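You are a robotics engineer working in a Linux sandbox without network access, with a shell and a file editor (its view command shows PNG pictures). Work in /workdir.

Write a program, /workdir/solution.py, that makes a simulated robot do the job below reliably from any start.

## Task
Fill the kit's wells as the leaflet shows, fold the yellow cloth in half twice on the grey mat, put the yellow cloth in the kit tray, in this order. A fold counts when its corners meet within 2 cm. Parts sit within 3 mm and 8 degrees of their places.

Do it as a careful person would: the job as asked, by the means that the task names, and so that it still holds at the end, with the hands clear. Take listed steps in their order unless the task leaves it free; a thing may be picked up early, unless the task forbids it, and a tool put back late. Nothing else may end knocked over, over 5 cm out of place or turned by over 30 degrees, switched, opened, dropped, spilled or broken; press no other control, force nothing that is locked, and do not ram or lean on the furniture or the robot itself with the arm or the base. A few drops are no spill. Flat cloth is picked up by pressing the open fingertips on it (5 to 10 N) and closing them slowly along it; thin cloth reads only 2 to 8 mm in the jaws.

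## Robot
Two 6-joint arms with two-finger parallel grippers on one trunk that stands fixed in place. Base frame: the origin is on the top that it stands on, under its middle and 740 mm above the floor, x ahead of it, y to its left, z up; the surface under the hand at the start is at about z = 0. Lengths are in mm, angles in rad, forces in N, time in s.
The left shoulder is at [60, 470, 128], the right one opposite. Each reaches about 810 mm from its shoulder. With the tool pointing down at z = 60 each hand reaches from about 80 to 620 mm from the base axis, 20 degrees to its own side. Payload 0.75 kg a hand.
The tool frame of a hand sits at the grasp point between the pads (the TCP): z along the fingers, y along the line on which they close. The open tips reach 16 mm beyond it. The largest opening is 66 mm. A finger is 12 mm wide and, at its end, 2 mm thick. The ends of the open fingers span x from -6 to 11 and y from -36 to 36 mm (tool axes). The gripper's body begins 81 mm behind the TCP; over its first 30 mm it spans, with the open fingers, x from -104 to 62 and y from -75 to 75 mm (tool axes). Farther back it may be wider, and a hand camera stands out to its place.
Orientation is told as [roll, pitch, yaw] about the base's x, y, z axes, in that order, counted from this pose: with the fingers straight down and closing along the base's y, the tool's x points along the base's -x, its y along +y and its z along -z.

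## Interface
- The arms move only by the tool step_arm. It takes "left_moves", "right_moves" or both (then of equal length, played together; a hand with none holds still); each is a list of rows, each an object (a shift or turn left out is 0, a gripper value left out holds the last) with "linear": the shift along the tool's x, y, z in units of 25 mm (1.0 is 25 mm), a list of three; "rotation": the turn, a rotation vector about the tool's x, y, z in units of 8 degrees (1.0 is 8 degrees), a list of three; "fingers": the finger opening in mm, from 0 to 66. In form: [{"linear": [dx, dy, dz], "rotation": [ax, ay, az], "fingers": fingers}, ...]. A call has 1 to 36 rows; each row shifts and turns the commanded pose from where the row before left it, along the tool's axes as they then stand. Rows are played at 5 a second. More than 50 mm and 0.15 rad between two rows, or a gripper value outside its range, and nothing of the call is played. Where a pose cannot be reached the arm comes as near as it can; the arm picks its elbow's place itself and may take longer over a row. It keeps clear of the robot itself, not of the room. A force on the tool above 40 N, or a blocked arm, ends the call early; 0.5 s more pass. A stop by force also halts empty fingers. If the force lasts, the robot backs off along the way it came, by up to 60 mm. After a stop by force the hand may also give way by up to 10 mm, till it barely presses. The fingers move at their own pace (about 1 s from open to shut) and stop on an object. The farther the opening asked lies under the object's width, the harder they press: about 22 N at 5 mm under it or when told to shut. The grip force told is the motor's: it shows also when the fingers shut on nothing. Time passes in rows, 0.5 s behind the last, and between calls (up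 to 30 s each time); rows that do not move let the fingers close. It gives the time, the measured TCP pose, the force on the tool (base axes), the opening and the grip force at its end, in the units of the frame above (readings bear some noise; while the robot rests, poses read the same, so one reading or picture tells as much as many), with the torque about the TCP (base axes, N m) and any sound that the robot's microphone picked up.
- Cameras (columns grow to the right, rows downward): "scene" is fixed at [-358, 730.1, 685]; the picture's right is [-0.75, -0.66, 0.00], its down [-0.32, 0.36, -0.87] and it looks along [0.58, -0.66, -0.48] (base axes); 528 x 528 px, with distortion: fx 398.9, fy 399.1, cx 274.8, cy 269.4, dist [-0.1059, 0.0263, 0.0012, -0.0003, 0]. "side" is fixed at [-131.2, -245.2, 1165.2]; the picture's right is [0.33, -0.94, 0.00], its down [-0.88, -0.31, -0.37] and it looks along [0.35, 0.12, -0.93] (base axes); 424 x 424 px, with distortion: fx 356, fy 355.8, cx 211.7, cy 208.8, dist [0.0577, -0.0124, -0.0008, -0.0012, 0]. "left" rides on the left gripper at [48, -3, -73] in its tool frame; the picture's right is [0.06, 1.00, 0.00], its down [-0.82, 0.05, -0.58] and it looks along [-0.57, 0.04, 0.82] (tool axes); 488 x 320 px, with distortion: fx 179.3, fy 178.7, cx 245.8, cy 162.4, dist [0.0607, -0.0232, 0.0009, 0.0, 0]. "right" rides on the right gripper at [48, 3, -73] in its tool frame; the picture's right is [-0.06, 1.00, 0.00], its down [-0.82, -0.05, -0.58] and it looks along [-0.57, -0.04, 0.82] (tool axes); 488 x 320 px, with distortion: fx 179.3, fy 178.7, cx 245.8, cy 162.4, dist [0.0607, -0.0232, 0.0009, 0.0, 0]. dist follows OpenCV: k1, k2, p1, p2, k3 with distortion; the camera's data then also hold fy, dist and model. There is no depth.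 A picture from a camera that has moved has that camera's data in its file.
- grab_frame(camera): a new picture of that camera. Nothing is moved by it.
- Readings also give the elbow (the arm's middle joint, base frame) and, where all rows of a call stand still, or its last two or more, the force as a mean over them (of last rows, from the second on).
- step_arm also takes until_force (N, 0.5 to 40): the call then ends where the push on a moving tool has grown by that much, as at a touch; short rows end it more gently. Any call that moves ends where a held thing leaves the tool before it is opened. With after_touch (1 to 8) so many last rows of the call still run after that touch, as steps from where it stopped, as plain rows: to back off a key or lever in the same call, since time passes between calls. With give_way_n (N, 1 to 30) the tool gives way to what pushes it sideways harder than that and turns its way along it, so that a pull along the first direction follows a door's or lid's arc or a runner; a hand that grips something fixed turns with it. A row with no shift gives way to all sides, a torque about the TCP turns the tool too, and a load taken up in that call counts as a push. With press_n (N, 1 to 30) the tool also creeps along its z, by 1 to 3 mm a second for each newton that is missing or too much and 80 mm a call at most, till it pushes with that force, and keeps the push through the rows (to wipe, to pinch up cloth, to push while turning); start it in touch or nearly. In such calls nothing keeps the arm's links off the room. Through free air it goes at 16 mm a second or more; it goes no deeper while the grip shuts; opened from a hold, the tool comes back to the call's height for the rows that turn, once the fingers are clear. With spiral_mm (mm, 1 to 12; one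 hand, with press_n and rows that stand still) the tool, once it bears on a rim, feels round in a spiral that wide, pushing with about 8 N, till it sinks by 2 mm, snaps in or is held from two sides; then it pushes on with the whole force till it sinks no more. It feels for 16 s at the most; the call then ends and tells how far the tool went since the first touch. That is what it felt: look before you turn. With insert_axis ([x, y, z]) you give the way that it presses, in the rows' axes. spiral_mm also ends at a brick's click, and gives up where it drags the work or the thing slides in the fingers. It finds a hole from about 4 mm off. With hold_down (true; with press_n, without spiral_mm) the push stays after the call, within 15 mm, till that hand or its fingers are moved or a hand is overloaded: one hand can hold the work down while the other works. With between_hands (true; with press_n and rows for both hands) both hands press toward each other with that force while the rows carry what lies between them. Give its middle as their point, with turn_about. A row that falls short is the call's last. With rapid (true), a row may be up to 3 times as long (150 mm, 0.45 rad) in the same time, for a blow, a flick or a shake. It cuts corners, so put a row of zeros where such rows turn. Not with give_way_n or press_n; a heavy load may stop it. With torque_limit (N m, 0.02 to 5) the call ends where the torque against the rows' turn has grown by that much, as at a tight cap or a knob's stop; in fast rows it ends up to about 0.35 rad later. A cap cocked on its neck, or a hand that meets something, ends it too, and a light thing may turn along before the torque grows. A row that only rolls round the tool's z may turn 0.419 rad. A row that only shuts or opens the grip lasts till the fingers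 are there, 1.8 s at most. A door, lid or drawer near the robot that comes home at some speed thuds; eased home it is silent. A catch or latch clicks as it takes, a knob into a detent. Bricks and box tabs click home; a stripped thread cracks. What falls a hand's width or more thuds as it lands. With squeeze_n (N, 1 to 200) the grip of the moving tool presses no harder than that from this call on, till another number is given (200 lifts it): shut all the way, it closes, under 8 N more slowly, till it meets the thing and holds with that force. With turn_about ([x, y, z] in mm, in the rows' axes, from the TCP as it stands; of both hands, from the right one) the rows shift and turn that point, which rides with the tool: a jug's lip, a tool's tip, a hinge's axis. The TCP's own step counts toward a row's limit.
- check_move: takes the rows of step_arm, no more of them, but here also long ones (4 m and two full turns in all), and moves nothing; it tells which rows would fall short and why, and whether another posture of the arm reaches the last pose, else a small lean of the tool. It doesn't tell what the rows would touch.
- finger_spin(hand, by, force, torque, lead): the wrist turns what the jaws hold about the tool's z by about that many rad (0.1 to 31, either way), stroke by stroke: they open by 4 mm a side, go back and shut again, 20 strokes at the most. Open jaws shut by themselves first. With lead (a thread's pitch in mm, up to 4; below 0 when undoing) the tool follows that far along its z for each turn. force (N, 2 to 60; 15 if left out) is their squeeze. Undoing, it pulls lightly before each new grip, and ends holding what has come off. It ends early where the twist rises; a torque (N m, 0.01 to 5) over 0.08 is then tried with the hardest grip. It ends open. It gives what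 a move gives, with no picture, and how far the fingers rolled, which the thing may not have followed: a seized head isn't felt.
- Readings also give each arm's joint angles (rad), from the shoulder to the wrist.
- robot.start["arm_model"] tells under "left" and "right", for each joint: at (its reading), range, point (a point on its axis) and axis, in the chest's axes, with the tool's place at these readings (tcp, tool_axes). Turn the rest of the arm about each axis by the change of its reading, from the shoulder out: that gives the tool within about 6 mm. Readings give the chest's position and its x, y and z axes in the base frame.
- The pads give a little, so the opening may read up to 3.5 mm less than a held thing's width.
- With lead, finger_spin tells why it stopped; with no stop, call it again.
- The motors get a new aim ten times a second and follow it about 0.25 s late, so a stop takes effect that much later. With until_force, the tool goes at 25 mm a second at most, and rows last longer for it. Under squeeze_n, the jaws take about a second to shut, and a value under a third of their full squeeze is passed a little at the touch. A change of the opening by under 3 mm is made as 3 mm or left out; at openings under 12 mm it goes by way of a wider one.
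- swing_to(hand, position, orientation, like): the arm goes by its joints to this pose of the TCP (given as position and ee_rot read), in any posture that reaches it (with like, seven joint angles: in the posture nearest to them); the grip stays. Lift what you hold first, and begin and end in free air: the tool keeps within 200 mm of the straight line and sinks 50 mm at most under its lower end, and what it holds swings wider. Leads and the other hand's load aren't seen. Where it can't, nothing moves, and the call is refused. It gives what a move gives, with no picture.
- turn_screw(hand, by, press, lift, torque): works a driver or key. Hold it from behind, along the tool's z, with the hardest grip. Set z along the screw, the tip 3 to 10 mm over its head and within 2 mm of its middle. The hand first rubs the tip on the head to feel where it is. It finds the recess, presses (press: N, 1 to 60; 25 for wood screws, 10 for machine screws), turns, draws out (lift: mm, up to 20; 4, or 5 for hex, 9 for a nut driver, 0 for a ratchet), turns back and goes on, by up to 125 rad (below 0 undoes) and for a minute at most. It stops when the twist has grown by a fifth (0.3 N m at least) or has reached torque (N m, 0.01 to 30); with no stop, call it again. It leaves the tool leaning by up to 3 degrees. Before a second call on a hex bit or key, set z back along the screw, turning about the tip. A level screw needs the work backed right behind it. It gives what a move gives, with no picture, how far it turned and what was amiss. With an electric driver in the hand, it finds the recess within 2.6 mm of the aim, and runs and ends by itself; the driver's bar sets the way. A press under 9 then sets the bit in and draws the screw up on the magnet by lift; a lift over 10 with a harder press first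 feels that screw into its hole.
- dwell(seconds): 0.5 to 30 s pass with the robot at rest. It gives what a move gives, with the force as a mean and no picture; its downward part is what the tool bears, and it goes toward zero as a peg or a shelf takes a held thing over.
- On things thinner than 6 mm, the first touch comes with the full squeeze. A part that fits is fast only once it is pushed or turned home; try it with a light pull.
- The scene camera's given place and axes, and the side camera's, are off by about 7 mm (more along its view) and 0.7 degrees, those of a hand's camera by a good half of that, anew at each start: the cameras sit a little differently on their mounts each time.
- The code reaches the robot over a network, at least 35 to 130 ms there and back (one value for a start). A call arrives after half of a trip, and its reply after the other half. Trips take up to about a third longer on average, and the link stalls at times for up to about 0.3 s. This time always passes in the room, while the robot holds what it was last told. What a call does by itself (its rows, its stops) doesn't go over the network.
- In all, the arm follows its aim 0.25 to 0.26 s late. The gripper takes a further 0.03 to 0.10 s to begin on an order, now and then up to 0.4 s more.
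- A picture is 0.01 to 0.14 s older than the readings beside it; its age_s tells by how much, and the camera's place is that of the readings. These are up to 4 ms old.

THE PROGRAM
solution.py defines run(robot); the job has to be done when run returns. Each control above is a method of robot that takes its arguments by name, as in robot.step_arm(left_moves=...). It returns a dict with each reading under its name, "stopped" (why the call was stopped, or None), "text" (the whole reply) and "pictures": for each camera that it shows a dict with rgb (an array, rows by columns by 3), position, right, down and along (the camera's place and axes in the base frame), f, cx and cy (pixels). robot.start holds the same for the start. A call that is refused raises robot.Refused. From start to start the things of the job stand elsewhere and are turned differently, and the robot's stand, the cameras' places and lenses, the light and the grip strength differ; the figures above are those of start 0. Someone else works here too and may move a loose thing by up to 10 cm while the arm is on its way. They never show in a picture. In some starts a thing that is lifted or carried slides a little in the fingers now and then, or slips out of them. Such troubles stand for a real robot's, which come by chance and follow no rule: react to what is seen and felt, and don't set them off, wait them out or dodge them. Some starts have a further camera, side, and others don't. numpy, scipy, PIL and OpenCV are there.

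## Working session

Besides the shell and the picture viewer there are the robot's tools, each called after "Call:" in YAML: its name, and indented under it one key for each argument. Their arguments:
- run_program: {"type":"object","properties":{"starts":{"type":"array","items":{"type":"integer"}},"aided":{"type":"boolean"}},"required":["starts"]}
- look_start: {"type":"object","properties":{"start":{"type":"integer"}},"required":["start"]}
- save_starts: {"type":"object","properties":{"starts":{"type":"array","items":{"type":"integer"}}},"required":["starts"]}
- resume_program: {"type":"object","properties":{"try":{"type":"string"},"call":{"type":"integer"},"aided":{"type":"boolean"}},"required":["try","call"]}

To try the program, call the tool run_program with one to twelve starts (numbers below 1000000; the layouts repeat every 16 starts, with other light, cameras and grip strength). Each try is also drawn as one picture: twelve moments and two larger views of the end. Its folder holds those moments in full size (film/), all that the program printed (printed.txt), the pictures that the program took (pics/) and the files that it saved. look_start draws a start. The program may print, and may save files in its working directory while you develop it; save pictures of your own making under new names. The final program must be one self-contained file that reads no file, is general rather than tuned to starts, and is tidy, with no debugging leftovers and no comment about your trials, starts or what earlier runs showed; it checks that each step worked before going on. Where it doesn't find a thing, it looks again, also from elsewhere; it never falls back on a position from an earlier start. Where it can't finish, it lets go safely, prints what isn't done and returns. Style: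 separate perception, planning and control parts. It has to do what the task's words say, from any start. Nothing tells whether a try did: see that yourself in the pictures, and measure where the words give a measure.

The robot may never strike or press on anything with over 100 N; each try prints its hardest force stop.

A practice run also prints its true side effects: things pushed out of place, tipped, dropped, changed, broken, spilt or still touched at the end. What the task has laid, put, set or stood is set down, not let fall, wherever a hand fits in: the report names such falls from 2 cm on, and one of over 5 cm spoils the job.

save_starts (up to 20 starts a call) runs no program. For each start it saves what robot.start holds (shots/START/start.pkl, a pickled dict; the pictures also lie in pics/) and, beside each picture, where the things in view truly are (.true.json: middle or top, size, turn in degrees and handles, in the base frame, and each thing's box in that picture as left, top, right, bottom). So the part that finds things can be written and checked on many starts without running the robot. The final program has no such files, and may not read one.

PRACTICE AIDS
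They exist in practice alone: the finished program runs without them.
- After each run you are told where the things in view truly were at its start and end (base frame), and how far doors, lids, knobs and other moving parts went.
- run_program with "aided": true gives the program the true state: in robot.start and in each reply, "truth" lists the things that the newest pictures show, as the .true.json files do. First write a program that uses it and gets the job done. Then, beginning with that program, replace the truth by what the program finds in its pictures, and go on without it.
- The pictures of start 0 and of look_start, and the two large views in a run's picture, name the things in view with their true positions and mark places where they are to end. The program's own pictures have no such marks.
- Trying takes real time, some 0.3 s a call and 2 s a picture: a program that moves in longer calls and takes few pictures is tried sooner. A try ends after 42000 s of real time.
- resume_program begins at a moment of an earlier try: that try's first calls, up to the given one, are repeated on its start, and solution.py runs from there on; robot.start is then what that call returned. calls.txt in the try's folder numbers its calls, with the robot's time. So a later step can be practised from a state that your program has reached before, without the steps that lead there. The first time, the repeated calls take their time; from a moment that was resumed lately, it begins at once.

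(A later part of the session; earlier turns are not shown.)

```bash
cd /workdir; cat src/10_geometry.py src/20_parts.py; cat dev/cl.py dev/harness.py dev/calall.py
```

```text
"""Fill the cleaning kit's wells, fold the yellow cloth twice and lay it in the kit tray.

The file has five parts: geometry and the known shapes, perception, planning, control, and the job
that ties them together.  Lengths are in mm, angles in rad unless a name says otherwise.
"""
import copy
import itertools
from dataclasses import dataclass, field

import cv2
import numpy as np
from scipy.ndimage import gaussian_filter1d, map_coordinates, minimum_filter1d
from scipy.spatial import cKDTree
from scipy.spatial.transform import Rotation

# ======================================================================================
# Geometry and known shapes
# ======================================================================================

X, Y, Z = np.eye(3)
DEG = np.pi / 180
POINTING_DOWN = np.diag([-1.0, 1.0, -1.0])


class Unfinished(Exception):
    """A step of the job could not be done."""


class Hindered(Unfinished):
    """A move could not be made as planned; another may do."""


def rotation(vector):
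    return cv2.Rodrigues(np.asarray(vector, float))[0]


def rotation_vector(matrix):
    return Rotation.from_matrix(matrix).as_rotvec()


def norm(vectors):
    return np.linalg.norm(vectors, axis=-1)


def unit(vectors):
    vectors = np.asarray(vectors, float)
    return vectors / np.maximum(norm(vectors), 1e-9)[..., None]


def wrap(angle):
    return (angle + np.pi) % (2 * np.pi) - np.pi


def heading(angle):
    """Level unit vectors at these angles from the x axis."""
    return np.stack([np.cos(angle), np.sin(angle), np.zeros_like(angle, float)], -1)


def bearing(vector):
    return np.arctan2(vector[1], vector[0])


def at_height(point, z):
    return np.array([point[0], point[1], z], float)


def grid(*axes):
    return np.array(list(itertools.product(*axes)), float)


class Pose:
    """A rigid placement; calling it maps points from its own frame to the outer one."""

    def __init__(self, p=(0, 0, 0), R=np.eye(3)):
        self.p, self.R = np.array(p, float), np.array(R, float)

    def __call__(self, points):
        return np.asarray(points, float) @ self.R.T + self.p

    def __mul__(self, other):
        return Pose(self(other.p), self.R @ other.R)

    def inverse(self):
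        return Pose(-self.R.T @ self.p, self.R.T)

    def shifted(self, shift):
        return Pose(self.p + shift, self.R)

    def nudged(self, twist):
        """Shifted by twist[:3] and turned about its own origin by twist[3:]."""
        return Pose(self.p + twist[:3], rotation(twist[3:]) @ self.R)

    @property
    def yaw(self):
        return bearing(self.R[:, 0])

    @property
    def facing(self):
        """The yaw of a tool pose: the way that the hand's camera looks."""
        return wrap(bearing(self.R[:, 1]) - np.pi / 2)


def placed(x, y, yaw):
    """The pose of a thing that stands on the table."""
    return Pose([x, y, 0], rotation(yaw * Z))


def tool_pose(position, yaw, pitch=0.0, roll=0.0):
    """A tool pose; with no pitch and roll the fingers point down, and the camera looks along yaw."""
    return Pose(position, Rotation.from_euler("xyz", [roll, pitch, yaw]).as_matrix() @ POINTING_DOWN)


def robust_fit(residuals, start, prior, spread, scale, rounds=5):
    """Gauss-Newton fit that plays down residuals beyond scale; prior and spread hold each unknown."""
    x = np.array(start, float)
    for _ in range(rounds):
        r = residuals(x)
        jacobian = np.array([residuals(x + step) - r for step in np.diag(spread * 1e-3)]).T * 1e3
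        weight = 1 / (scale ** 2 + r ** 2) / 4
        hessian = jacobian.T @ (jacobian * weight[:, None]) + np.eye(len(x))
        x = x - spread * np.linalg.solve(hessian, jacobian.T @ (weight * r) + (x - prior) / spread)
    return x


class Arm:
    """Kinematics of one arm, and the errors by which its true pose differs from the one read.

    The errors are six joint offsets, two bends under the arm's weight, the shift and tilt of its
    foot and the shift and turn of the hand's camera.
    """

    ERROR_SPREAD = np.r_[np.array([1.5, 1, 1, 3, 2, 3, 0.5, 0.5]) * DEG, 3, 3, 2, 0.2 * DEG, 0.2 * DEG,
                         4, 4, 4, np.full(3, 0.4 * DEG)]

    def __init__(self, model, chest):
        joints = [0, 1, 3, 4, 5, 6]
        shoulder, elbow, wrist = np.array(model["point"])[[1, 3, 5]]
        self.shoulder = shoulder + chest
        self.upper, self.fore = norm(elbow - shoulder), norm(wrist - elbow)
        self.hand = norm(model["tcp"] - wrist)
        outward = np.cross(model["axis"][1], Z)
        self.bend = np.arctan2((elbow - shoulder) @ outward, (elbow - shoulder)[2]) - model["at"][1]
        self.limits = np.array(model["range"])[joints]
        self.errors = np.zeros(len(self.ERROR_SPREAD))
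        self.mount = None

    def elbow_and_wrist(self, q):
        outward = heading(q[0])
        upper, fore = q[1] + self.bend, q[1] + q[2]
        elbow = self.shoulder + self.upper * (np.sin(upper) * outward + np.cos(upper) * Z)
        return elbow, elbow + self.fore * (np.sin(fore) * outward + np.cos(fore) * Z)

    def read_pose(self, q):
        """The tool pose that the robot tells at these joint angles."""
        R = (rotation(q[0] * Z) @ rotation((q[1] + q[2]) * Y)
             @ rotation(q[3] * Z) @ rotation(q[4] * Y) @ rotation(q[5] * Z))
        return Pose(self.elbow_and_wrist(q)[1] + self.hand * R[:, 2], R)

    def read_joints(self, pose):
        """Inverse of read_pose, elbow up and wrist bent down; the arm is stretched if too short."""
        wrist = pose.p - self.hand * pose.R[:, 2] - self.shoulder
        reach = norm(wrist)
        cosines = np.array([self.upper ** 2 + reach ** 2 - self.fore ** 2, self.fore ** 2 + reach ** 2 - self.upper ** 2])
        raised, lowered = np.arccos(np.clip(cosines / (2 * reach * np.array([self.upper, self.fore])), -1, 1))
        waist, slope = bearing(wrist), np.arccos(wrist[2] / reach)
        shoulder, fore = slope - raised - self.bend, slope + lowered
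        W = (rotation(waist * Z) @ rotation(fore * Y)).T @ pose.R
        return np.array([waist, shoulder, fore - shoulder, np.arctan2(W[1, 2], W[0, 2]),
                         np.arccos(np.clip(W[2, 2], -1, 1)), np.arctan2(W[2, 1], -W[2, 0])])

    def levers(self, q):
        """How far the arm's weight hangs out from the shoulder and from the elbow, about 0 to 1."""
        fore = np.sin(q[1] + q[2])
        return np.array([0.6 * np.sin(q[1] + self.bend) + 0.4 * fore, fore])

    def joint_errors(self, q, errors):
        return errors[:6] + np.r_[0, errors[6:8] * (self.levers(q) - [0.5, 0.9]), 0, 0, 0]

    def foot_error(self, errors):
        tilt = rotation([errors[11], errors[12], 0])
        return Pose(errors[8:11] + self.shoulder - tilt @ self.shoulder, tilt)

    def true_pose(self, q, errors=None):
        errors = self.errors if errors is None else errors
        return self.foot_error(errors) * self.read_pose(q + self.joint_errors(q, errors))

    def true_mount(self, errors=None):
        """The hand camera's pose in the tool frame."""
        return self.mount.nudged((self.errors if errors is None else errors)[13:])

    def joints(self, pose):
        """The joint readings at which the tool truly has this pose."""
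        q = self.read_joints(self.foot_error(self.errors).inverse() * pose)
        return q - self.joint_errors(q, self.errors)

    def margin(self, q):
        """The least angle left to a joint's end, a stretched elbow or a straight wrist."""
        return min((q - self.limits[:, 0]).min(), (self.limits[:, 1] - q).min(),
                   q[2] - self.bend - 0.2, q[4] - 0.2, 2.0 - abs(q[3]))

    def within_reach(self, q):
        return np.clip(q, np.maximum(self.limits[:, 0] + 0.02, [-9, -9, self.bend + 0.1, -9, -9, -9]), self.limits[:, 1] - 0.02)

    def surfaces(self, q, body):
        """Points on the forearm and those of body, given in the tool frame: where they truly are, and where the robot takes them to be."""
        elbow, wrist = self.elbow_and_wrist(q)
        side = np.cross(Z, heading(q[0]))
        under = unit(np.cross(wrist - elbow, side))
        forearm = np.linspace(elbow, wrist, 14)[:, None] + 35 * np.array([side, -side, under, -under])
        return np.array([np.r_[pose(body), forearm.reshape(-1, 3)] for pose in (self.true_pose(q), self.read_pose(q))])


# A finger's cross-sections in the tool frame: z, least x, greatest x, thickness beyond the opening.
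FINGER_SECTIONS = [(16, -1, 9, 2), (-10, -10, 17, 12), (-40, -20, 34, 24), (-70, -20, 30, 24)]
# A finger as the hand's camera sees it: two convex pieces, with y counted from the opening.
FINGER_PIECES = np.array([[(9.3, 0, 16.3), (-1, 0, 16.3), (9.3, 2, 16.3), (15, 11, -10), (17.5, 17, -27), (-25, 5, -60), (0, 30, -55)],
                          [(17, 14, -20), (17.5, 17, -27), (20, 30, -36), (17, 60, -40), (-20, 110, -58), (-25, 5, -60), (0, 5, -20)]])
TIP = np.array([4.0, 0.0, 16.0])
PAD = np.array([4.0, 0.0, 10.0])
FULL_GAP = 66.0

TRAY_RIM = np.array([133.4, 127.8, 30.4])
TRAY_FOOT = np.array([130.2, 126.1, 5.0])
TRAY_INSIDE = np.array([129.2, 123.5])
TRAY_FLOOR = 4.0
FOAM_FRONT, FOAM_TOP = 65.7, 28.5
WELLS_X = 100.5
MAT_HALF = np.array([310.0, 460.0, 0.0])
LEAFLET_HALF = np.array([96.5, 210.0, 0.0])
LEAFLET_HEIGHT = 265.0
CLOTH_SIDE = 300.0


def hand_points(gap):
    """Points on those faces of a hand that can meet something, in the tool frame."""
    sections = np.array(FINGER_SECTIONS[::-1], float)
    fingers = []
    for z in (16, 7, -2, -11, -21, -32, -44, -57):
        low, high, thick = (np.interp(z, sections[:, 0], column) for column in sections.T[1:])
        sides = gap / 2 + np.linspace(0, thick, 2 + int(thick / 13))
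        fingers.append(grid(np.linspace(low, high, 2 + int((high - low) / 13)), np.r_[sides, -sides], [z]))
    wrist = [48 * heading(np.arange(12) * np.pi / 6) + z * Z for z in (-125, -160, -195, -230)]
    return np.concatenate(fingers + wrist + [grid(np.linspace(-22, 28, 5), np.linspace(-78, 78, 13), [-72]),
                                             grid([40, 52, 64], [-18, -6, 6, 18], [-68]),
                                             grid(np.linspace(-112, -36, 7), np.linspace(-33, 33, 6), [-85]),
                                             grid([-112, 66], [-30, 0, 30], [-115, -145])])


@dataclass(eq=False)
class Part:
    """A round part of the kit and its well.

    The profile runs from the foot up: height, radius, and the colour of the band below that height.
    The mark is the colour by which the part is found.
    """
    name: str
    well_y: float
    well_radius: float
    grip_height: float
    mark: str
    profile: list

    def __post_init__(self):
        self.heights, self.radii = np.array([ring[:2] for ring in self.profile], float).T
        self.height, self.radius = self.heights[-1], self.radii.max()
        self.well = Pose([WELLS_X, self.well_y, TRAY_FLOOR])

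    def radius_at(self, z):
        return np.interp(z, self.heights, self.radii, left=0, right=0)

    def colour_at(self, z):
        return self.profile[np.clip(np.searchsorted(self.heights, z), 1, len(self.profile) - 1)][2]

    def rings(self, heights, spokes=12, beyond=0.0):
        """Points round the part at these heights, on its surface or so far beyond it."""
        z, angle = grid(heights, np.arange(spokes) * 2 * np.pi / spokes).T
        return (self.radius_at(z)[:, None] + beyond) * heading(angle) + z[:, None] * Z

    def is_clear(self, points, eye, reaches, room):
        """Whether the line from each point toward the eye stays that much outside the part at these reaches."""
        line = points[:, None] + unit(eye - points)[:, None] * reaches[:, None]
        inside = (line[..., 2] > 0) & (line[..., 2] < self.height)
        return ~(inside & (norm(line[..., :2]) < self.radius_at(line[..., 2]) + room)).any(1)


# In the order of the leaflet's steps.
PARTS = [
    Part("swab tube", -57.6, 13.73, 62, "purple",
         [(0, 12.1, "pale"), (1, 13.1, "pale"), (71.7, 13.1, "pale"), (83.5, 13.1, "purple")]),
    Part("air blower", -9.6, 19.85, 38, "black",
         [(0, 16.1, "black"), (3.5, 17, "black"), (7.5, 17.9, "black"), (12.3, 18.7, "black"), (18, 19.1, "black"),
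          (23.6, 19.2, "black"), (29.3, 18.8, "black"), (35, 18, "black"), (40.7, 16.6, "black"), (45.4, 15, "black"),
          (50.2, 12.7, "black"), (54, 10.1, "black"), (57.8, 6.1, "black"), (65.5, 6.1, "steel"), (69.5, 3, "steel"),
          (97.3, 1.5, "steel")]),
    Part("dust brush", -99.4, 11.16, 41, "red",
         [(0, 9, "red"), (1, 10, "red"), (37.6, 10, "red"), (50.4, 9.5, "steel"), (69, 11.7, "black")]),
    Part("spray bottle", 98.6, 17.28, 52, "green",
         [(0, 15.6, "pale"), (1, 16.6, "pale"), (65.3, 16.6, "pale"), (76.7, 10.5, "pale"), (99.5, 10.5, "green")]),
    Part("putty jar", 45.4, 22.95, 37, "orange",
         [(0, 21, "rust"), (1, 22, "rust"), (8.6, 22, "rust"), (30, 22, "pale"), (44.7, 22, "orange")]),
]
"""cloth experiment helpers"""
import os,re,pickle
from harness import *
from prog import *
START=int(re.search(r'start(\d+)',os.getcwd()).group(1)) if 'start' in os.getcwd() else 0
def ints(a): return np.round(a).astype(int).tolist()
def truth(r,d,tag=None):
    d.look('scene'); C=r.off(r.corners()); t=r.truth['yellow cloth']
    if tag: r.say(tag,ints(C),'sides',ints(norm(C-np.roll(C,1,0))),t['lies_open'],t['top_z'])
    return C
def hooks(r,d):
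    r.keep.update(looks=[],snaps=[]); r.stage='heap'
    def which(c):
        dist=norm((r.off(r.corners())-c.tip)[:,:2]); return f'c{dist.argmin()}@{dist.min():.0f} m{c.merit:.2f}'
    def looked(c,n):
        idx=[i for i,x in enumerate(r.calls) if x['name']=='grab_frame'][-n]; C=r.off(r.corners()); t=r.truth['yellow cloth']; s,sk,st=c.outline.shape(X,210)
        r.keep['looks'].append((r.stage,idx,len(r.calls))); D=norm(C[:,None]-C)[np.triu_indices(4,1)]
        r.say('LOOK',r.stage,n,ints(C),ints(np.sort(D)),t['lies_open'],t['top_z'],'| seen',round(c.outline.area/900),ints(s),round(sk/DEG),round(st),'MB',__import__('resource').getrusage(0).ru_maxrss//1024)
    def snap(tag,frame=None,names=('left','right')):
        n0=len(r.calls)-2*(not names); [d.look(n) for n in names]; r.keep['snaps'].append((tag,n0,len(r.calls)))
        if frame: r.say(tag,ints(frame.inverse()(r.off(r.corners()))),[ints(frame.inverse()(h.pose(TIP))) for h in d.hands.values()],[h.gap for h in d.hands.values()])
    P.WHICH,P.LOOKED,P.SNAP=which,looked,snap
def parts_first(r):
    d=Driver(r); scene,views,miss=survey(d)
    tc=r.truth['kit tray']['centre']; r.off=scene.tray*placed(tc[0],tc[1],0).inverse()
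    r.keep.update(arms=d.arms,scene=scene,off=r.off); say=P.LOG; P.LOG=lambda *a: r.say(*a) if a[0] in('again','SHORT') else None
    for part in PARTS: scene.parts[part]=search_part(views,part,scene) or Pose(r.off(at_height(r.truth[part.name]['centre'],0)))
    d.move({'left':PARKS['left']})
    k=Kit(d,scene)
    try:
        for part in PARTS: k.fill(part)
    except Unfinished as e: r.say('PARTS FAILED',e); d.grip({'right':66}); k.load=np.zeros((0,3)); k.move(k.hand.goal.shifted(120*Z))
    k.travel(PARKS['right'],66); P.LOG=say; hooks(r,d)
    return d,scene,views
def resumed(r,run):
    L=pickle.load(open(f'/workdir/runs/{run}/log.pkl','rb')); k=L['keep']
    class R: start=L['calls'][0]['reply']
    d=Driver(R()); d.robot=r
    for n,h in d.hands.items(): h.arm=d.arms[n]=k['arms'][n]
    d.take(r.dwell(seconds=.5))
    for n in d.hands: d.synchronise(n)
    r.off=k['off']; r.keep.update(arms=d.arms,scene=k['scene'],off=r.off); r.calls[0]=L['calls'][0]; hooks(r,d)
    return d,k['scene'],[d.look('left')]
def apart(r):
    C=r.corners(); return np.sort(norm(C[:,None]-C)[np.triu_indices(4,1)])
class TimeUp(BaseException): pass
def stack(r,tag,frame=None):
    C=r.off(r.corners()); C=C[np.argsort(C[:,2])]; r.say(tag,ints(apart(r)),ints((C-C.mean(0)*[1,1,0])),'flat',round(max(norm((C[:,None]-C)[...,:2]).ravel())))
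    return apart(r)[-1]
import sys,pickle,time,traceback,shutil
sys.path.insert(0,'/workdir/dev')
import numpy as np
import prog as P
np.set_printoptions(precision=1,suppress=True,linewidth=200)
class Proxy:
    """records every call; keeps the truth; say() writes to log.txt"""
    def __init__(s,robot):
        s._r=robot; s.start=robot.start; s.Refused=robot.Refused; s.calls=[]; s.truth={}; s.t0=time.time(); s.time=0; s.f=open('log.txt','w'); s.keep={}; s.n=0
        s._note('start',{},robot.start); shutil.copy('/workdir/dev/prog.py','prog_used.py')
    def _note(s,name,kw,r):
        for t in r.get('truth',[]) or []:
            if 'centre' in t and not(t['name']=='leaflet' and t['centre'][1]>500): s.truth[t['name']]=t
        s.time=r.get('time',s.time); s.last=r
        s.calls.append(dict(name=name,kw=kw,reply=dict(r),truth=dict(s.truth),time=s.time))
    def __getattr__(s,name):
        if name.startswith('_'): raise AttributeError(name)
        def call(**kw):
            r=getattr(s._r,name)(**kw); s.n+=1; s._note(name,kw,r)
            if r.get('stopped') and 'until_force' not in kw: s.say('STOP',r['stopped'][:150])
            return r
        return call
    def say(s,*a): print(f'[{s.n} {s.time:.0f}s]',*a,file=s.f,flush=True)
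    def corners(s): return np.array(s.truth['yellow cloth']['own_corners'])
    def save(s): pickle.dump(dict(calls=s.calls,keep=s.keep),open('log.pkl','wb')); s.say('real',round(time.time()-s.t0))
def harnessed(body):
    def run(robot):
        r=Proxy(robot); P.LOG=r.say; P.ROBOT=r
        try: body(r)
        except BaseException: r.say(traceback.format_exc()); print(traceback.format_exc().splitlines()[-1][:80])
        finally: r.save()
    return run
import sys,time,os; sys.path.insert(0,'/workdir/dev')
from an import *
out={}
for f in sorted(sum((glob.glob(f'/workdir/runs/{r}_start*/log.pkl') for r in sys.argv[1:]),[])):
    run=f.split('/')[-2]; L=load(run); g=[i for i,c in grabs(L)]
    if len(g)<16: continue
    d,views=rebuild(L,g[15]+1); t=time.time()
    scene,ag=calibrate(d.arms,views); T=L['calls'][0]['truth']; tc=T['kit tray']['centre']; off=scene.tray*placed(tc[0],tc[1],0).inverse()
    lf=[c['truth'].get('leaflet') for c in L['calls'][:28]][-1]
    print(run,round(time.time()-t),ag,scene.tray.p[:2],round(scene.tray.yaw/DEG,1),'mat',(scene.mat.p-off([tc[0]+147,-70,0]))[:2],'leaf',(scene.leaflet.p-off(lf['centre']))[:2],round((scene.leaflet.yaw-off.yaw)/DEG-lf['yaw']-90,1))
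    _,allv=rebuild(L)
    for v in allv: a=d.arms[v.hand]; v.pose=a.true_pose(v.joints)*a.true_mount(); v.hide_fingers(a.true_mount()); v.rgb=v.rgb.astype(np.uint8); v._colours={}
    pickle.dump((d.arms,scene,allv,off),open(f'/tmp/cal_{run}.pkl','wb'))
```

```bash
cd /workdir; cat src/30_views.py src/40_find_parts.py
```

```text
# ======================================================================================
# Perception: pictures
# ======================================================================================

class View:
    """A picture with its lens and the best known pose of its camera."""

    def __init__(self, picture):
        self.rgb = np.asarray(picture["rgb"], np.float32)
        self.focal = np.array([picture["f"], picture.get("fy", picture["f"])], float)
        self.centre = np.array([picture["cx"], picture["cy"]], float)
        self.distortion = np.array(picture.get("dist", np.zeros(5)), float)
        axes = Rotation.from_matrix(np.array([picture["right"], picture["down"], picture["along"]]).T)
        self.pose = self.read_pose = Pose(picture["position"], axes.as_matrix())
        self.hidden = np.zeros(self.rgb.shape[:2], np.uint8)
        self.hand = self.joints = self.gap = None
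        self._colours = {}

    def project(self, points, pose=None):
        """Pixels of points; those behind the camera land far outside the picture."""
        local = (pose or self.pose).inverse()(points)
        depth = np.maximum(local[..., 2], 1e-3)
        x, y = local[..., 0] / depth, local[..., 1] / depth
        k1, k2, p1, p2, k3 = self.distortion
        bx, by = np.clip(x, -2, 2), np.clip(y, -2, 2)
        r2 = np.minimum(x * x + y * y, 3.2)
        gain = 1 + r2 * (k1 + r2 * (k2 + r2 * k3))
        return self.centre + self.focal * np.stack([x * gain + 2 * p1 * bx * by + p2 * (r2 + 2 * bx * bx),
                                                    y * gain + p1 * (r2 + 2 * by * by) + 2 * p2 * bx * by], -1)

    def rays(self, pixels):
        scaled = (np.asarray(pixels, float).reshape(-1, 1, 2) - self.centre) / self.focal
        flat = cv2.undistortPoints(scaled, np.eye(3), self.distortion)[:, 0]
        return unit(np.c_[flat, np.ones(len(flat))] @ self.pose.R.T)

    def hide(self, points, pose=None, border=3):
        """Marks the outline of a convex thing as hiding what lies behind it."""
        pixels = np.clip(self.project(points, pose), -3000, 3000).astype(np.int32)
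        hull = cv2.convexHull(pixels)
        cv2.fillConvexPoly(self.hidden, hull, 1)
        cv2.polylines(self.hidden, [hull], True, 1, 2 * border)

    def hide_small(self, points, radius):
        """Marks balls of this radius round the points as hiding what lies behind them."""
        depths = self.pose.inverse()(points)[:, 2]
        for pixel, depth in zip(self.project(points[depths > 30]), depths[depths > 30]):
            cv2.circle(self.hidden, tuple(np.clip(pixel, -999, 999).astype(int).tolist()), int(self.focal[0] * radius / depth) + 1, 1, -1)

    def hide_fingers(self, mount, border=3, least_x=-np.inf):
        """Starts the hidden area anew with the hand's fingers, as far as they lie beyond least_x."""
        self.hidden = np.zeros_like(self.hidden)
        for side, piece in itertools.product((1, -1), np.maximum(FINGER_PIECES, [least_x, -np.inf, -np.inf])):
            self.hide((piece + self.gap / 2 * Y) * [1, side, 1], mount, border)

    def lookup(self, image, pixels):
        """The image's values at these pixels, and whether each is in the picture and not hidden."""
        height, width = self.hidden.shape
        u, v = np.rint(np.clip(pixels[..., 0], 0, width - 1)).astype(int), np.rint(np.clip(pixels[..., 1], 0, height - 1)).astype(int)
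        seen = (u > 0) & (u < width - 1) & (v > 0) & (v < height - 1) & (self.hidden[v, u] == 0)
        return image[v, u], seen

    @property
    def balanced(self):
        """The picture with its colour cast and brightness taken out, the grey mat being 1."""
        if "balanced" not in self._colours:
            colours, seen = self.lookup(self.rgb, self.project(grid(range(0, 440, 15), range(-500, 380, 15), [0])))
            grey = seen & (np.ptp(colours, axis=1) < 0.25 * colours.max(1)) & (colours.mean(1) > 70)
            mat = np.median(colours[grey], 0) if grey.sum() > 20 else np.array([135, 135, 145])
            self._colours["balanced"] = (self.rgb / mat).astype(np.float32)
        return self._colours["balanced"]

    @property
    def yellowness(self):
        """About 1 on the cloth and 0 on the mat, and in proportion where the two blend."""
        r, g, b = np.moveaxis(self.balanced, -1, 0)
        light = cv2.GaussianBlur((r + g + b) / 3, (0, 0), 1.5) + 0.1
        return cv2.GaussianBlur((g - b - 2 * np.maximum(r - g - 0.35 * light, 0) - 2 * np.maximum(g - r - 0.1 * light, 0)) / light, (0, 0), 0.5)

    def colour(self, name):
        """A map from -1 to 1 of how much each pixel is of the named colour; "not blue" and such work too."""
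        if name.startswith("not "):
            return -self.colour(name[4:])
        if name not in self._colours:
            r, g, b = np.moveaxis(cv2.GaussianBlur(self.balanced, (0, 0), 0.7), -1, 0)
            light = (r + g + b) / 3
            tests = COLOURS[name](r / (light + 0.1), g / (light + 0.1), b / (light + 0.1), light)
            self._colours[name] = np.clip(np.min(tests, 0) / 0.08, -1, 1).astype(np.float32)
        return self._colours[name]


# Each colour is a list of tests that must be positive, on the shares of r, g and b and on the lightness.
COLOURS = {
    "blue": lambda r, g, b, light: [b - r - 0.33, g - r - 0.08, b - g, light - 0.3],
    "wood": lambda r, g, b, light: [r - b - 0.22, 0.7 - (r - b), light - 0.75],
    "mat": lambda r, g, b, light: [0.16 - abs(r - b), 0.16 - abs(g - b), light - 0.62, 1.28 - light],
    "white": lambda r, g, b, light: [0.3 - abs(r - b), light - 1.28],
    "dark": lambda r, g, b, light: [0.3 - abs(r - b), 0.58 - light],
    "black": lambda r, g, b, light: [0.3 - abs(r - b), 0.3 * (0.45 - light)],
    "yellow": lambda r, g, b, light: [g - b - 0.45, 0.42 - (r - g), r - g + 0.1],
    "orange": lambda r, g, b, light: [r - g - 0.42, g - b - 0.12],
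    "red": lambda r, g, b, light: [r - g - 0.35, 0.15 - abs(g - b)],
    "green": lambda r, g, b, light: [g - r - 0.25, g - b - 0.05],
    "purple": lambda r, g, b, light: [b - g - 0.28, r - g - 0.05],
}


def likeness(view, template, place):
    """How well a view agrees with a template, a list of (colour, points), for each of many places.

    place maps the template's points to an array of places by points by 3.
    """
    total = 0
    for colour, points in template:
        values, seen = view.lookup(view.colour(colour), view.project(place(points)))
        total = total + (values * seen).sum(-1)
    return total


def likeness_on_table(views, template, places):
    """The same summed over views, for places given as rows of x, y and yaw."""
    forward = heading(places[:, 2])[:, None]
    left, origin = np.cross(Z, forward), (places * [1, 1, 0])[:, None]
    spread = {id(p): origin + p[:, :1] * forward + p[:, 1:2] * left + p[:, 2:] * Z for _, p in template}
    return sum(likeness(view, template, lambda points: spread[id(points)]) for view in views)


def search_table(views, template, xs, ys, yaws, tries=1):
    """The best place of a template: on a grid, then on a finer grid round each of the best few."""
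    places, results = grid(xs, ys, yaws), []
    steps = np.array([axis[1] - axis[0] for axis in (xs, ys, yaws)])
    coarse = likeness_on_table(views, template, places)
    for _ in range(tries):
        best = places[coarse.argmax()]
        coarse[(abs(places - best) < 1.5 * steps).all(1)] = -np.inf
        near = best + steps * grid(*[np.linspace(-1, 1, 9)] * 3)
        scores = likeness_on_table(views, template, near)
        results.append((scores.max(), near[scores >= scores.max() - 0.02 * abs(scores.max())].mean(0)))
    return placed(*max(results, key=lambda result: result[0])[1])


@dataclass
class Edge:
    """Points on an edge of a thing, each with the edge's direction and a direction out of the thing."""
    points: np.ndarray
    along: np.ndarray
    outward: np.ndarray

    @staticmethod
    def line(start, end, outward, count):
        points = np.linspace(start, end, count)
        return Edge(points, np.tile(unit(points[-1] - points[0]), (count, 1)), np.tile(outward, (count, 1)))

    @staticmethod
    def circle(centre, radius, angles):
        outward = heading(angles)
        return Edge(centre + radius * outward, np.cross(Z, outward), outward)

    @staticmethod
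    def joined(edges):
        return Edge(*(np.concatenate([getattr(e, name) for e in edges]) for name in ("points", "along", "outward")))


@dataclass
class Sighting:
    """Where a view shows the points of an edge; only the offset across the edge is known."""
    points: np.ndarray
    pixels: np.ndarray
    across: np.ndarray

    def misses(self, view, camera):
        """Offsets in pixels, were the camera at this pose in the edge's own frame."""
        return ((view.project(self.points, camera) - self.pixels) * self.across).sum(1)

    @staticmethod
    def joined(sightings):
        return Sighting(*(np.concatenate([getattr(s, name) for s in sightings]) for name in ("points", "pixels", "across")))


def sight(view, camera, edge, image, reach, least_step, use_hidden=False):
    """Finds, within reach pixels of each point of an edge, where the image falls most steeply outward.

    In an image with several channels any change of colour counts.
    """
    pixels = view.project(edge.points, camera)
    seen = view.lookup(view.hidden, pixels)[1] | use_hidden
    edge, pixels = Edge(edge.points[seen], edge.along[seen], edge.outward[seen]), pixels[seen]
    along = unit(view.project(edge.points + 0.1 * edge.along, camera) - pixels)
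    across = along[:, ::-1] * [-1, 1]
    across *= np.sign(((view.project(edge.points + 0.1 * edge.outward, camera) - pixels) * across).sum(1))[:, None]
    offsets = np.arange(-reach - 0.75, reach + 0.76, 0.25)
    spots = (pixels[:, None, None] + offsets[:, None, None] * across[:, None, None]
             + np.array([-1, 0, 1])[:, None] * along[:, None, None])
    profile = np.stack([map_coordinates(channel, [spots[..., 1], spots[..., 0]], order=1, mode="nearest").mean(2)
                        for channel in np.moveaxis(np.atleast_3d(image), -1, 0)], -1)
    step, offsets = profile[:, :-6] - profile[:, 6:], offsets[3:-3]
    step = step[..., 0] if image.ndim == 2 else norm(step)
    peak, height = step.argmax(1), step.max(1)
    weight = np.maximum(step - height[:, None] / 2, 0) * (abs(offsets - offsets[peak, None]) < 1.6) + 1e-9
    found = pixels + across * (weight @ offsets / weight.sum(1))[:, None]
    good = (height > least_step) & (peak > 0) & (peak < len(offsets) - 1) & (view.lookup(view.hidden, found)[1] | use_hidden)
    return Sighting(edge.points[good], found[good], across[good])


def track(views, sighter, place, spread, reaches):
    """Fits a thing's pose, place(unknowns), to its edges; gives it and the count of edge points that agree."""
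    def misses(x):
        frame = place(x).inverse()
        return np.concatenate([seen.misses(view, frame * view.pose) for view, seen in zip(views, found)])

    x = np.zeros(len(spread))
    for reach in reaches:
        found = [sighter(view, place(x).inverse() * view.pose, reach) for view in views]
        x = robust_fit(misses, x, 0, np.array(spread, float), reach / 6, rounds=3)
    return place(x), int((abs(misses(x)) < 0.7).sum())


def on_table(pose):
    """The ways in which a thing can move on the table: along x, along y and in yaw."""
    return lambda x: pose.nudged(np.array([x[0], x[1], 0, 0, 0, x[2]]))


# ======================================================================================
# Perception: the kit's parts
# ======================================================================================

def part_edges(part, eye):
    """The outline and the rims of a part that show from a point in its frame."""
    heights, radii = np.r_[0, part.heights, part.height], np.r_[0, part.radii, 0]
    colours = ["foot"] + [ring[2] for ring in part.profile[1:]] + ["top"]
    normals = unit(np.c_[np.diff(heights), -np.diff(radii)])
    facing, distance, edges = bearing(eye), max(norm(eye[:2]), 1e-6), []
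    needed = radii[:-1] * normals[:, 0] + (heights[:-1] - eye[2]) * normals[:, 1]
    angles = (np.arange(24) + 0.5) * np.pi / 12
    in_front = distance * normals[:, :1] * np.cos(angles) > needed[:, None]
    for band in range(1, len(normals)):
        z, radius, (out, up) = heights[band], radii[band], normals[band]
        marked = radius > 8 and colours[band - 1] != colours[band]
        ring = Edge.circle(z * Z, radius, facing + angles[(in_front[band - 1] != in_front[band]) | (marked & in_front[band])])
        middle = normals[band - 1] + normals[band]
        edges.append(Edge(ring.points, ring.along, middle[0] * ring.outward + middle[1] * Z))
        length = heights[band + 1] - z
        if length > 7 and abs(needed[band]) < distance * out:
            for side in heading(facing + np.array([1, -1]) * np.arccos(needed[band] / (distance * out))):
                foot, head = radius * side + z * Z, radii[band + 1] * side + heights[band + 1] * Z
                edges.append(Edge.line(foot + 2 * unit(head - foot), head - 2 * unit(head - foot), out * side + up * Z, int(1 + length / 5)))
    edge = Edge.joined(edges)
    shown = part.is_clear(edge.points, eye, np.arange(1.0, 110, 2), -0.3)
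    return Edge(edge.points[shown], edge.along[shown], edge.outward[shown])


def part_sighter(part):
    return lambda view, camera, reach: sight(view, camera, part_edges(part, camera.p), view.rgb, reach, 14)


def part_template(part, eye):
    """The coloured spots of a part that show from a point in its frame, and spots just beside them."""
    heights = np.arange(3, part.height - 2, 4)
    top = np.r_[[part.height * Z], part.rings([part.height], 8, -0.4 * part.radii[-1])]
    template = []
    for colour in sorted({ring[2] for ring in part.profile} & set(COLOURS)):
        own = [z for z in heights if part.colour_at(z) == colour]
        on = np.r_[part.rings(own), top[:len(top) * (part.colour_at(part.height) == colour)]]
        beside = np.r_[part.rings(own[::2], 16, 4), part.rings([max(own) + 2], 16, 4)]
        template += [(colour, on[part.is_clear(on, eye, np.arange(4.0, 110, 3), 1.2)]),
                     ("not " + colour, beside[part.is_clear(beside, eye, np.arange(-110.0, 110, 3), 2)])]
    return template


def part_likeness(views, part, poses):
    """For each of some poses close together, how well the views agree with it; about 1 for each view that does."""
    origins, turns = np.array([pose.p for pose in poses]), np.array([pose.R.T for pose in poses])
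    total = 0
    for view in views:
        template = [entry for entry in part_template(part, poses[len(poses) // 2].inverse()(view.pose.p)) if len(entry[1])]
        for colour, points in template:
            weight = 1 if colour.endswith(part.mark) else 0.3
            total = total + weight * (0.35 if colour.startswith("not") else 0.65) / len(points) * likeness(
                view, [(colour, points)], lambda points: points @ turns + origins[:, None])
    return total


def shows_colours(views, part, pose):
    """The share of the part's coloured spots in sight that have their colour, and the count of those in sight."""
    agree = []
    for view in views:
        for colour, points in part_template(part, pose.inverse()(view.pose.p))[::2]:
            values, seen = view.lookup(view.colour(colour), view.project(pose(points)))
            agree.extend(values[seen] > 0)
    return np.sum(agree) / max(len(agree), 1), len(agree)


def fit_part(views, part, place, spread, axes):
    """The pose place(x) of a part by its edges, from x = 0 or from where on a grid its colours fit; None if not there."""
    options = grid(*axes)
    scores = part_likeness(views, part, [place(x) for x in options]) - 0.01 * norm(options / spread)
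    fits = []
    for start, weight in ((0, 1.15), (options[scores.argmax()], 1)):
        pose, agreeing = track(views, part_sighter(part), lambda x: place(start + x), spread, (5, 3, 2))
        share, count = shows_colours(views, part, pose)
        if agreeing >= 15 and count >= 5 and share > 0.55:
            fits.append((weight * agreeing * share, pose))
    return max(fits, key=lambda fit: fit[0])[1] if fits else None


def fit_resting_part(views, part, pose, reach=12):
    shifts = np.arange(-reach, reach + 1, 2.0)
    return fit_part(views, part, on_table(pose), [6, 6, 0.01], (shifts, shifts, [0]))


def fit_held_part(view, part, tool, hold):
    """The pose of a part in the tool frame; it may have slid in the fingers or swung about them."""
    def place(x):
        return tool * Pose(PAD).nudged(np.r_[x, 0]) * Pose(-PAD) * hold

    view = copy.copy(view)
    view.hide_fingers(tool.inverse() * view.pose, 2, PAD[0])
    pose = fit_part([view], part, place, [1.5, 1, 2, 0.02, 0.05],
                    (np.arange(-6, 7, 2), [-1.5, 0, 1.5], np.arange(-6, 19, 3), [0], np.arange(-18, 19, 3) * DEG))
    return pose and tool.inverse() * pose


def search_part(views, part, scene):
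    """Looks for a standing part all over the table; None if it isn't found."""
    heights = [z for z in np.arange(part.height - 1, 8, -6) if part.colour_at(z) == part.mark][:5]
    template = [(part.mark, np.r_[np.outer(heights, Z), part.rings(heights[:1], 4, -0.5 * part.radius_at(heights[0]))]),
                ("not " + part.mark, part.rings(heights[-1:], 6, 16))]
    places = grid(np.arange(20, 640, 6), np.arange(-620, 400, 6), [0])
    places = places[needed_lift(scene, places[:, None] + 6 * Z, 5, without=PARTS) <= 0]
    scores = likeness_on_table(views, template, places)
    for _ in range(4):
        best = places[scores.argmax()]
        guess = placed(*best)
        near = sorted((view for view in views if shows_colours([view], part, guess)[1] >= 5), key=lambda view: norm(view.pose.p - guess.p))
        pose = near and fit_resting_part(near[:5], part, guess, reach=8)
        if pose:
            return pose
        scores[norm(places - best) < 30] = -np.inf
    return None
```

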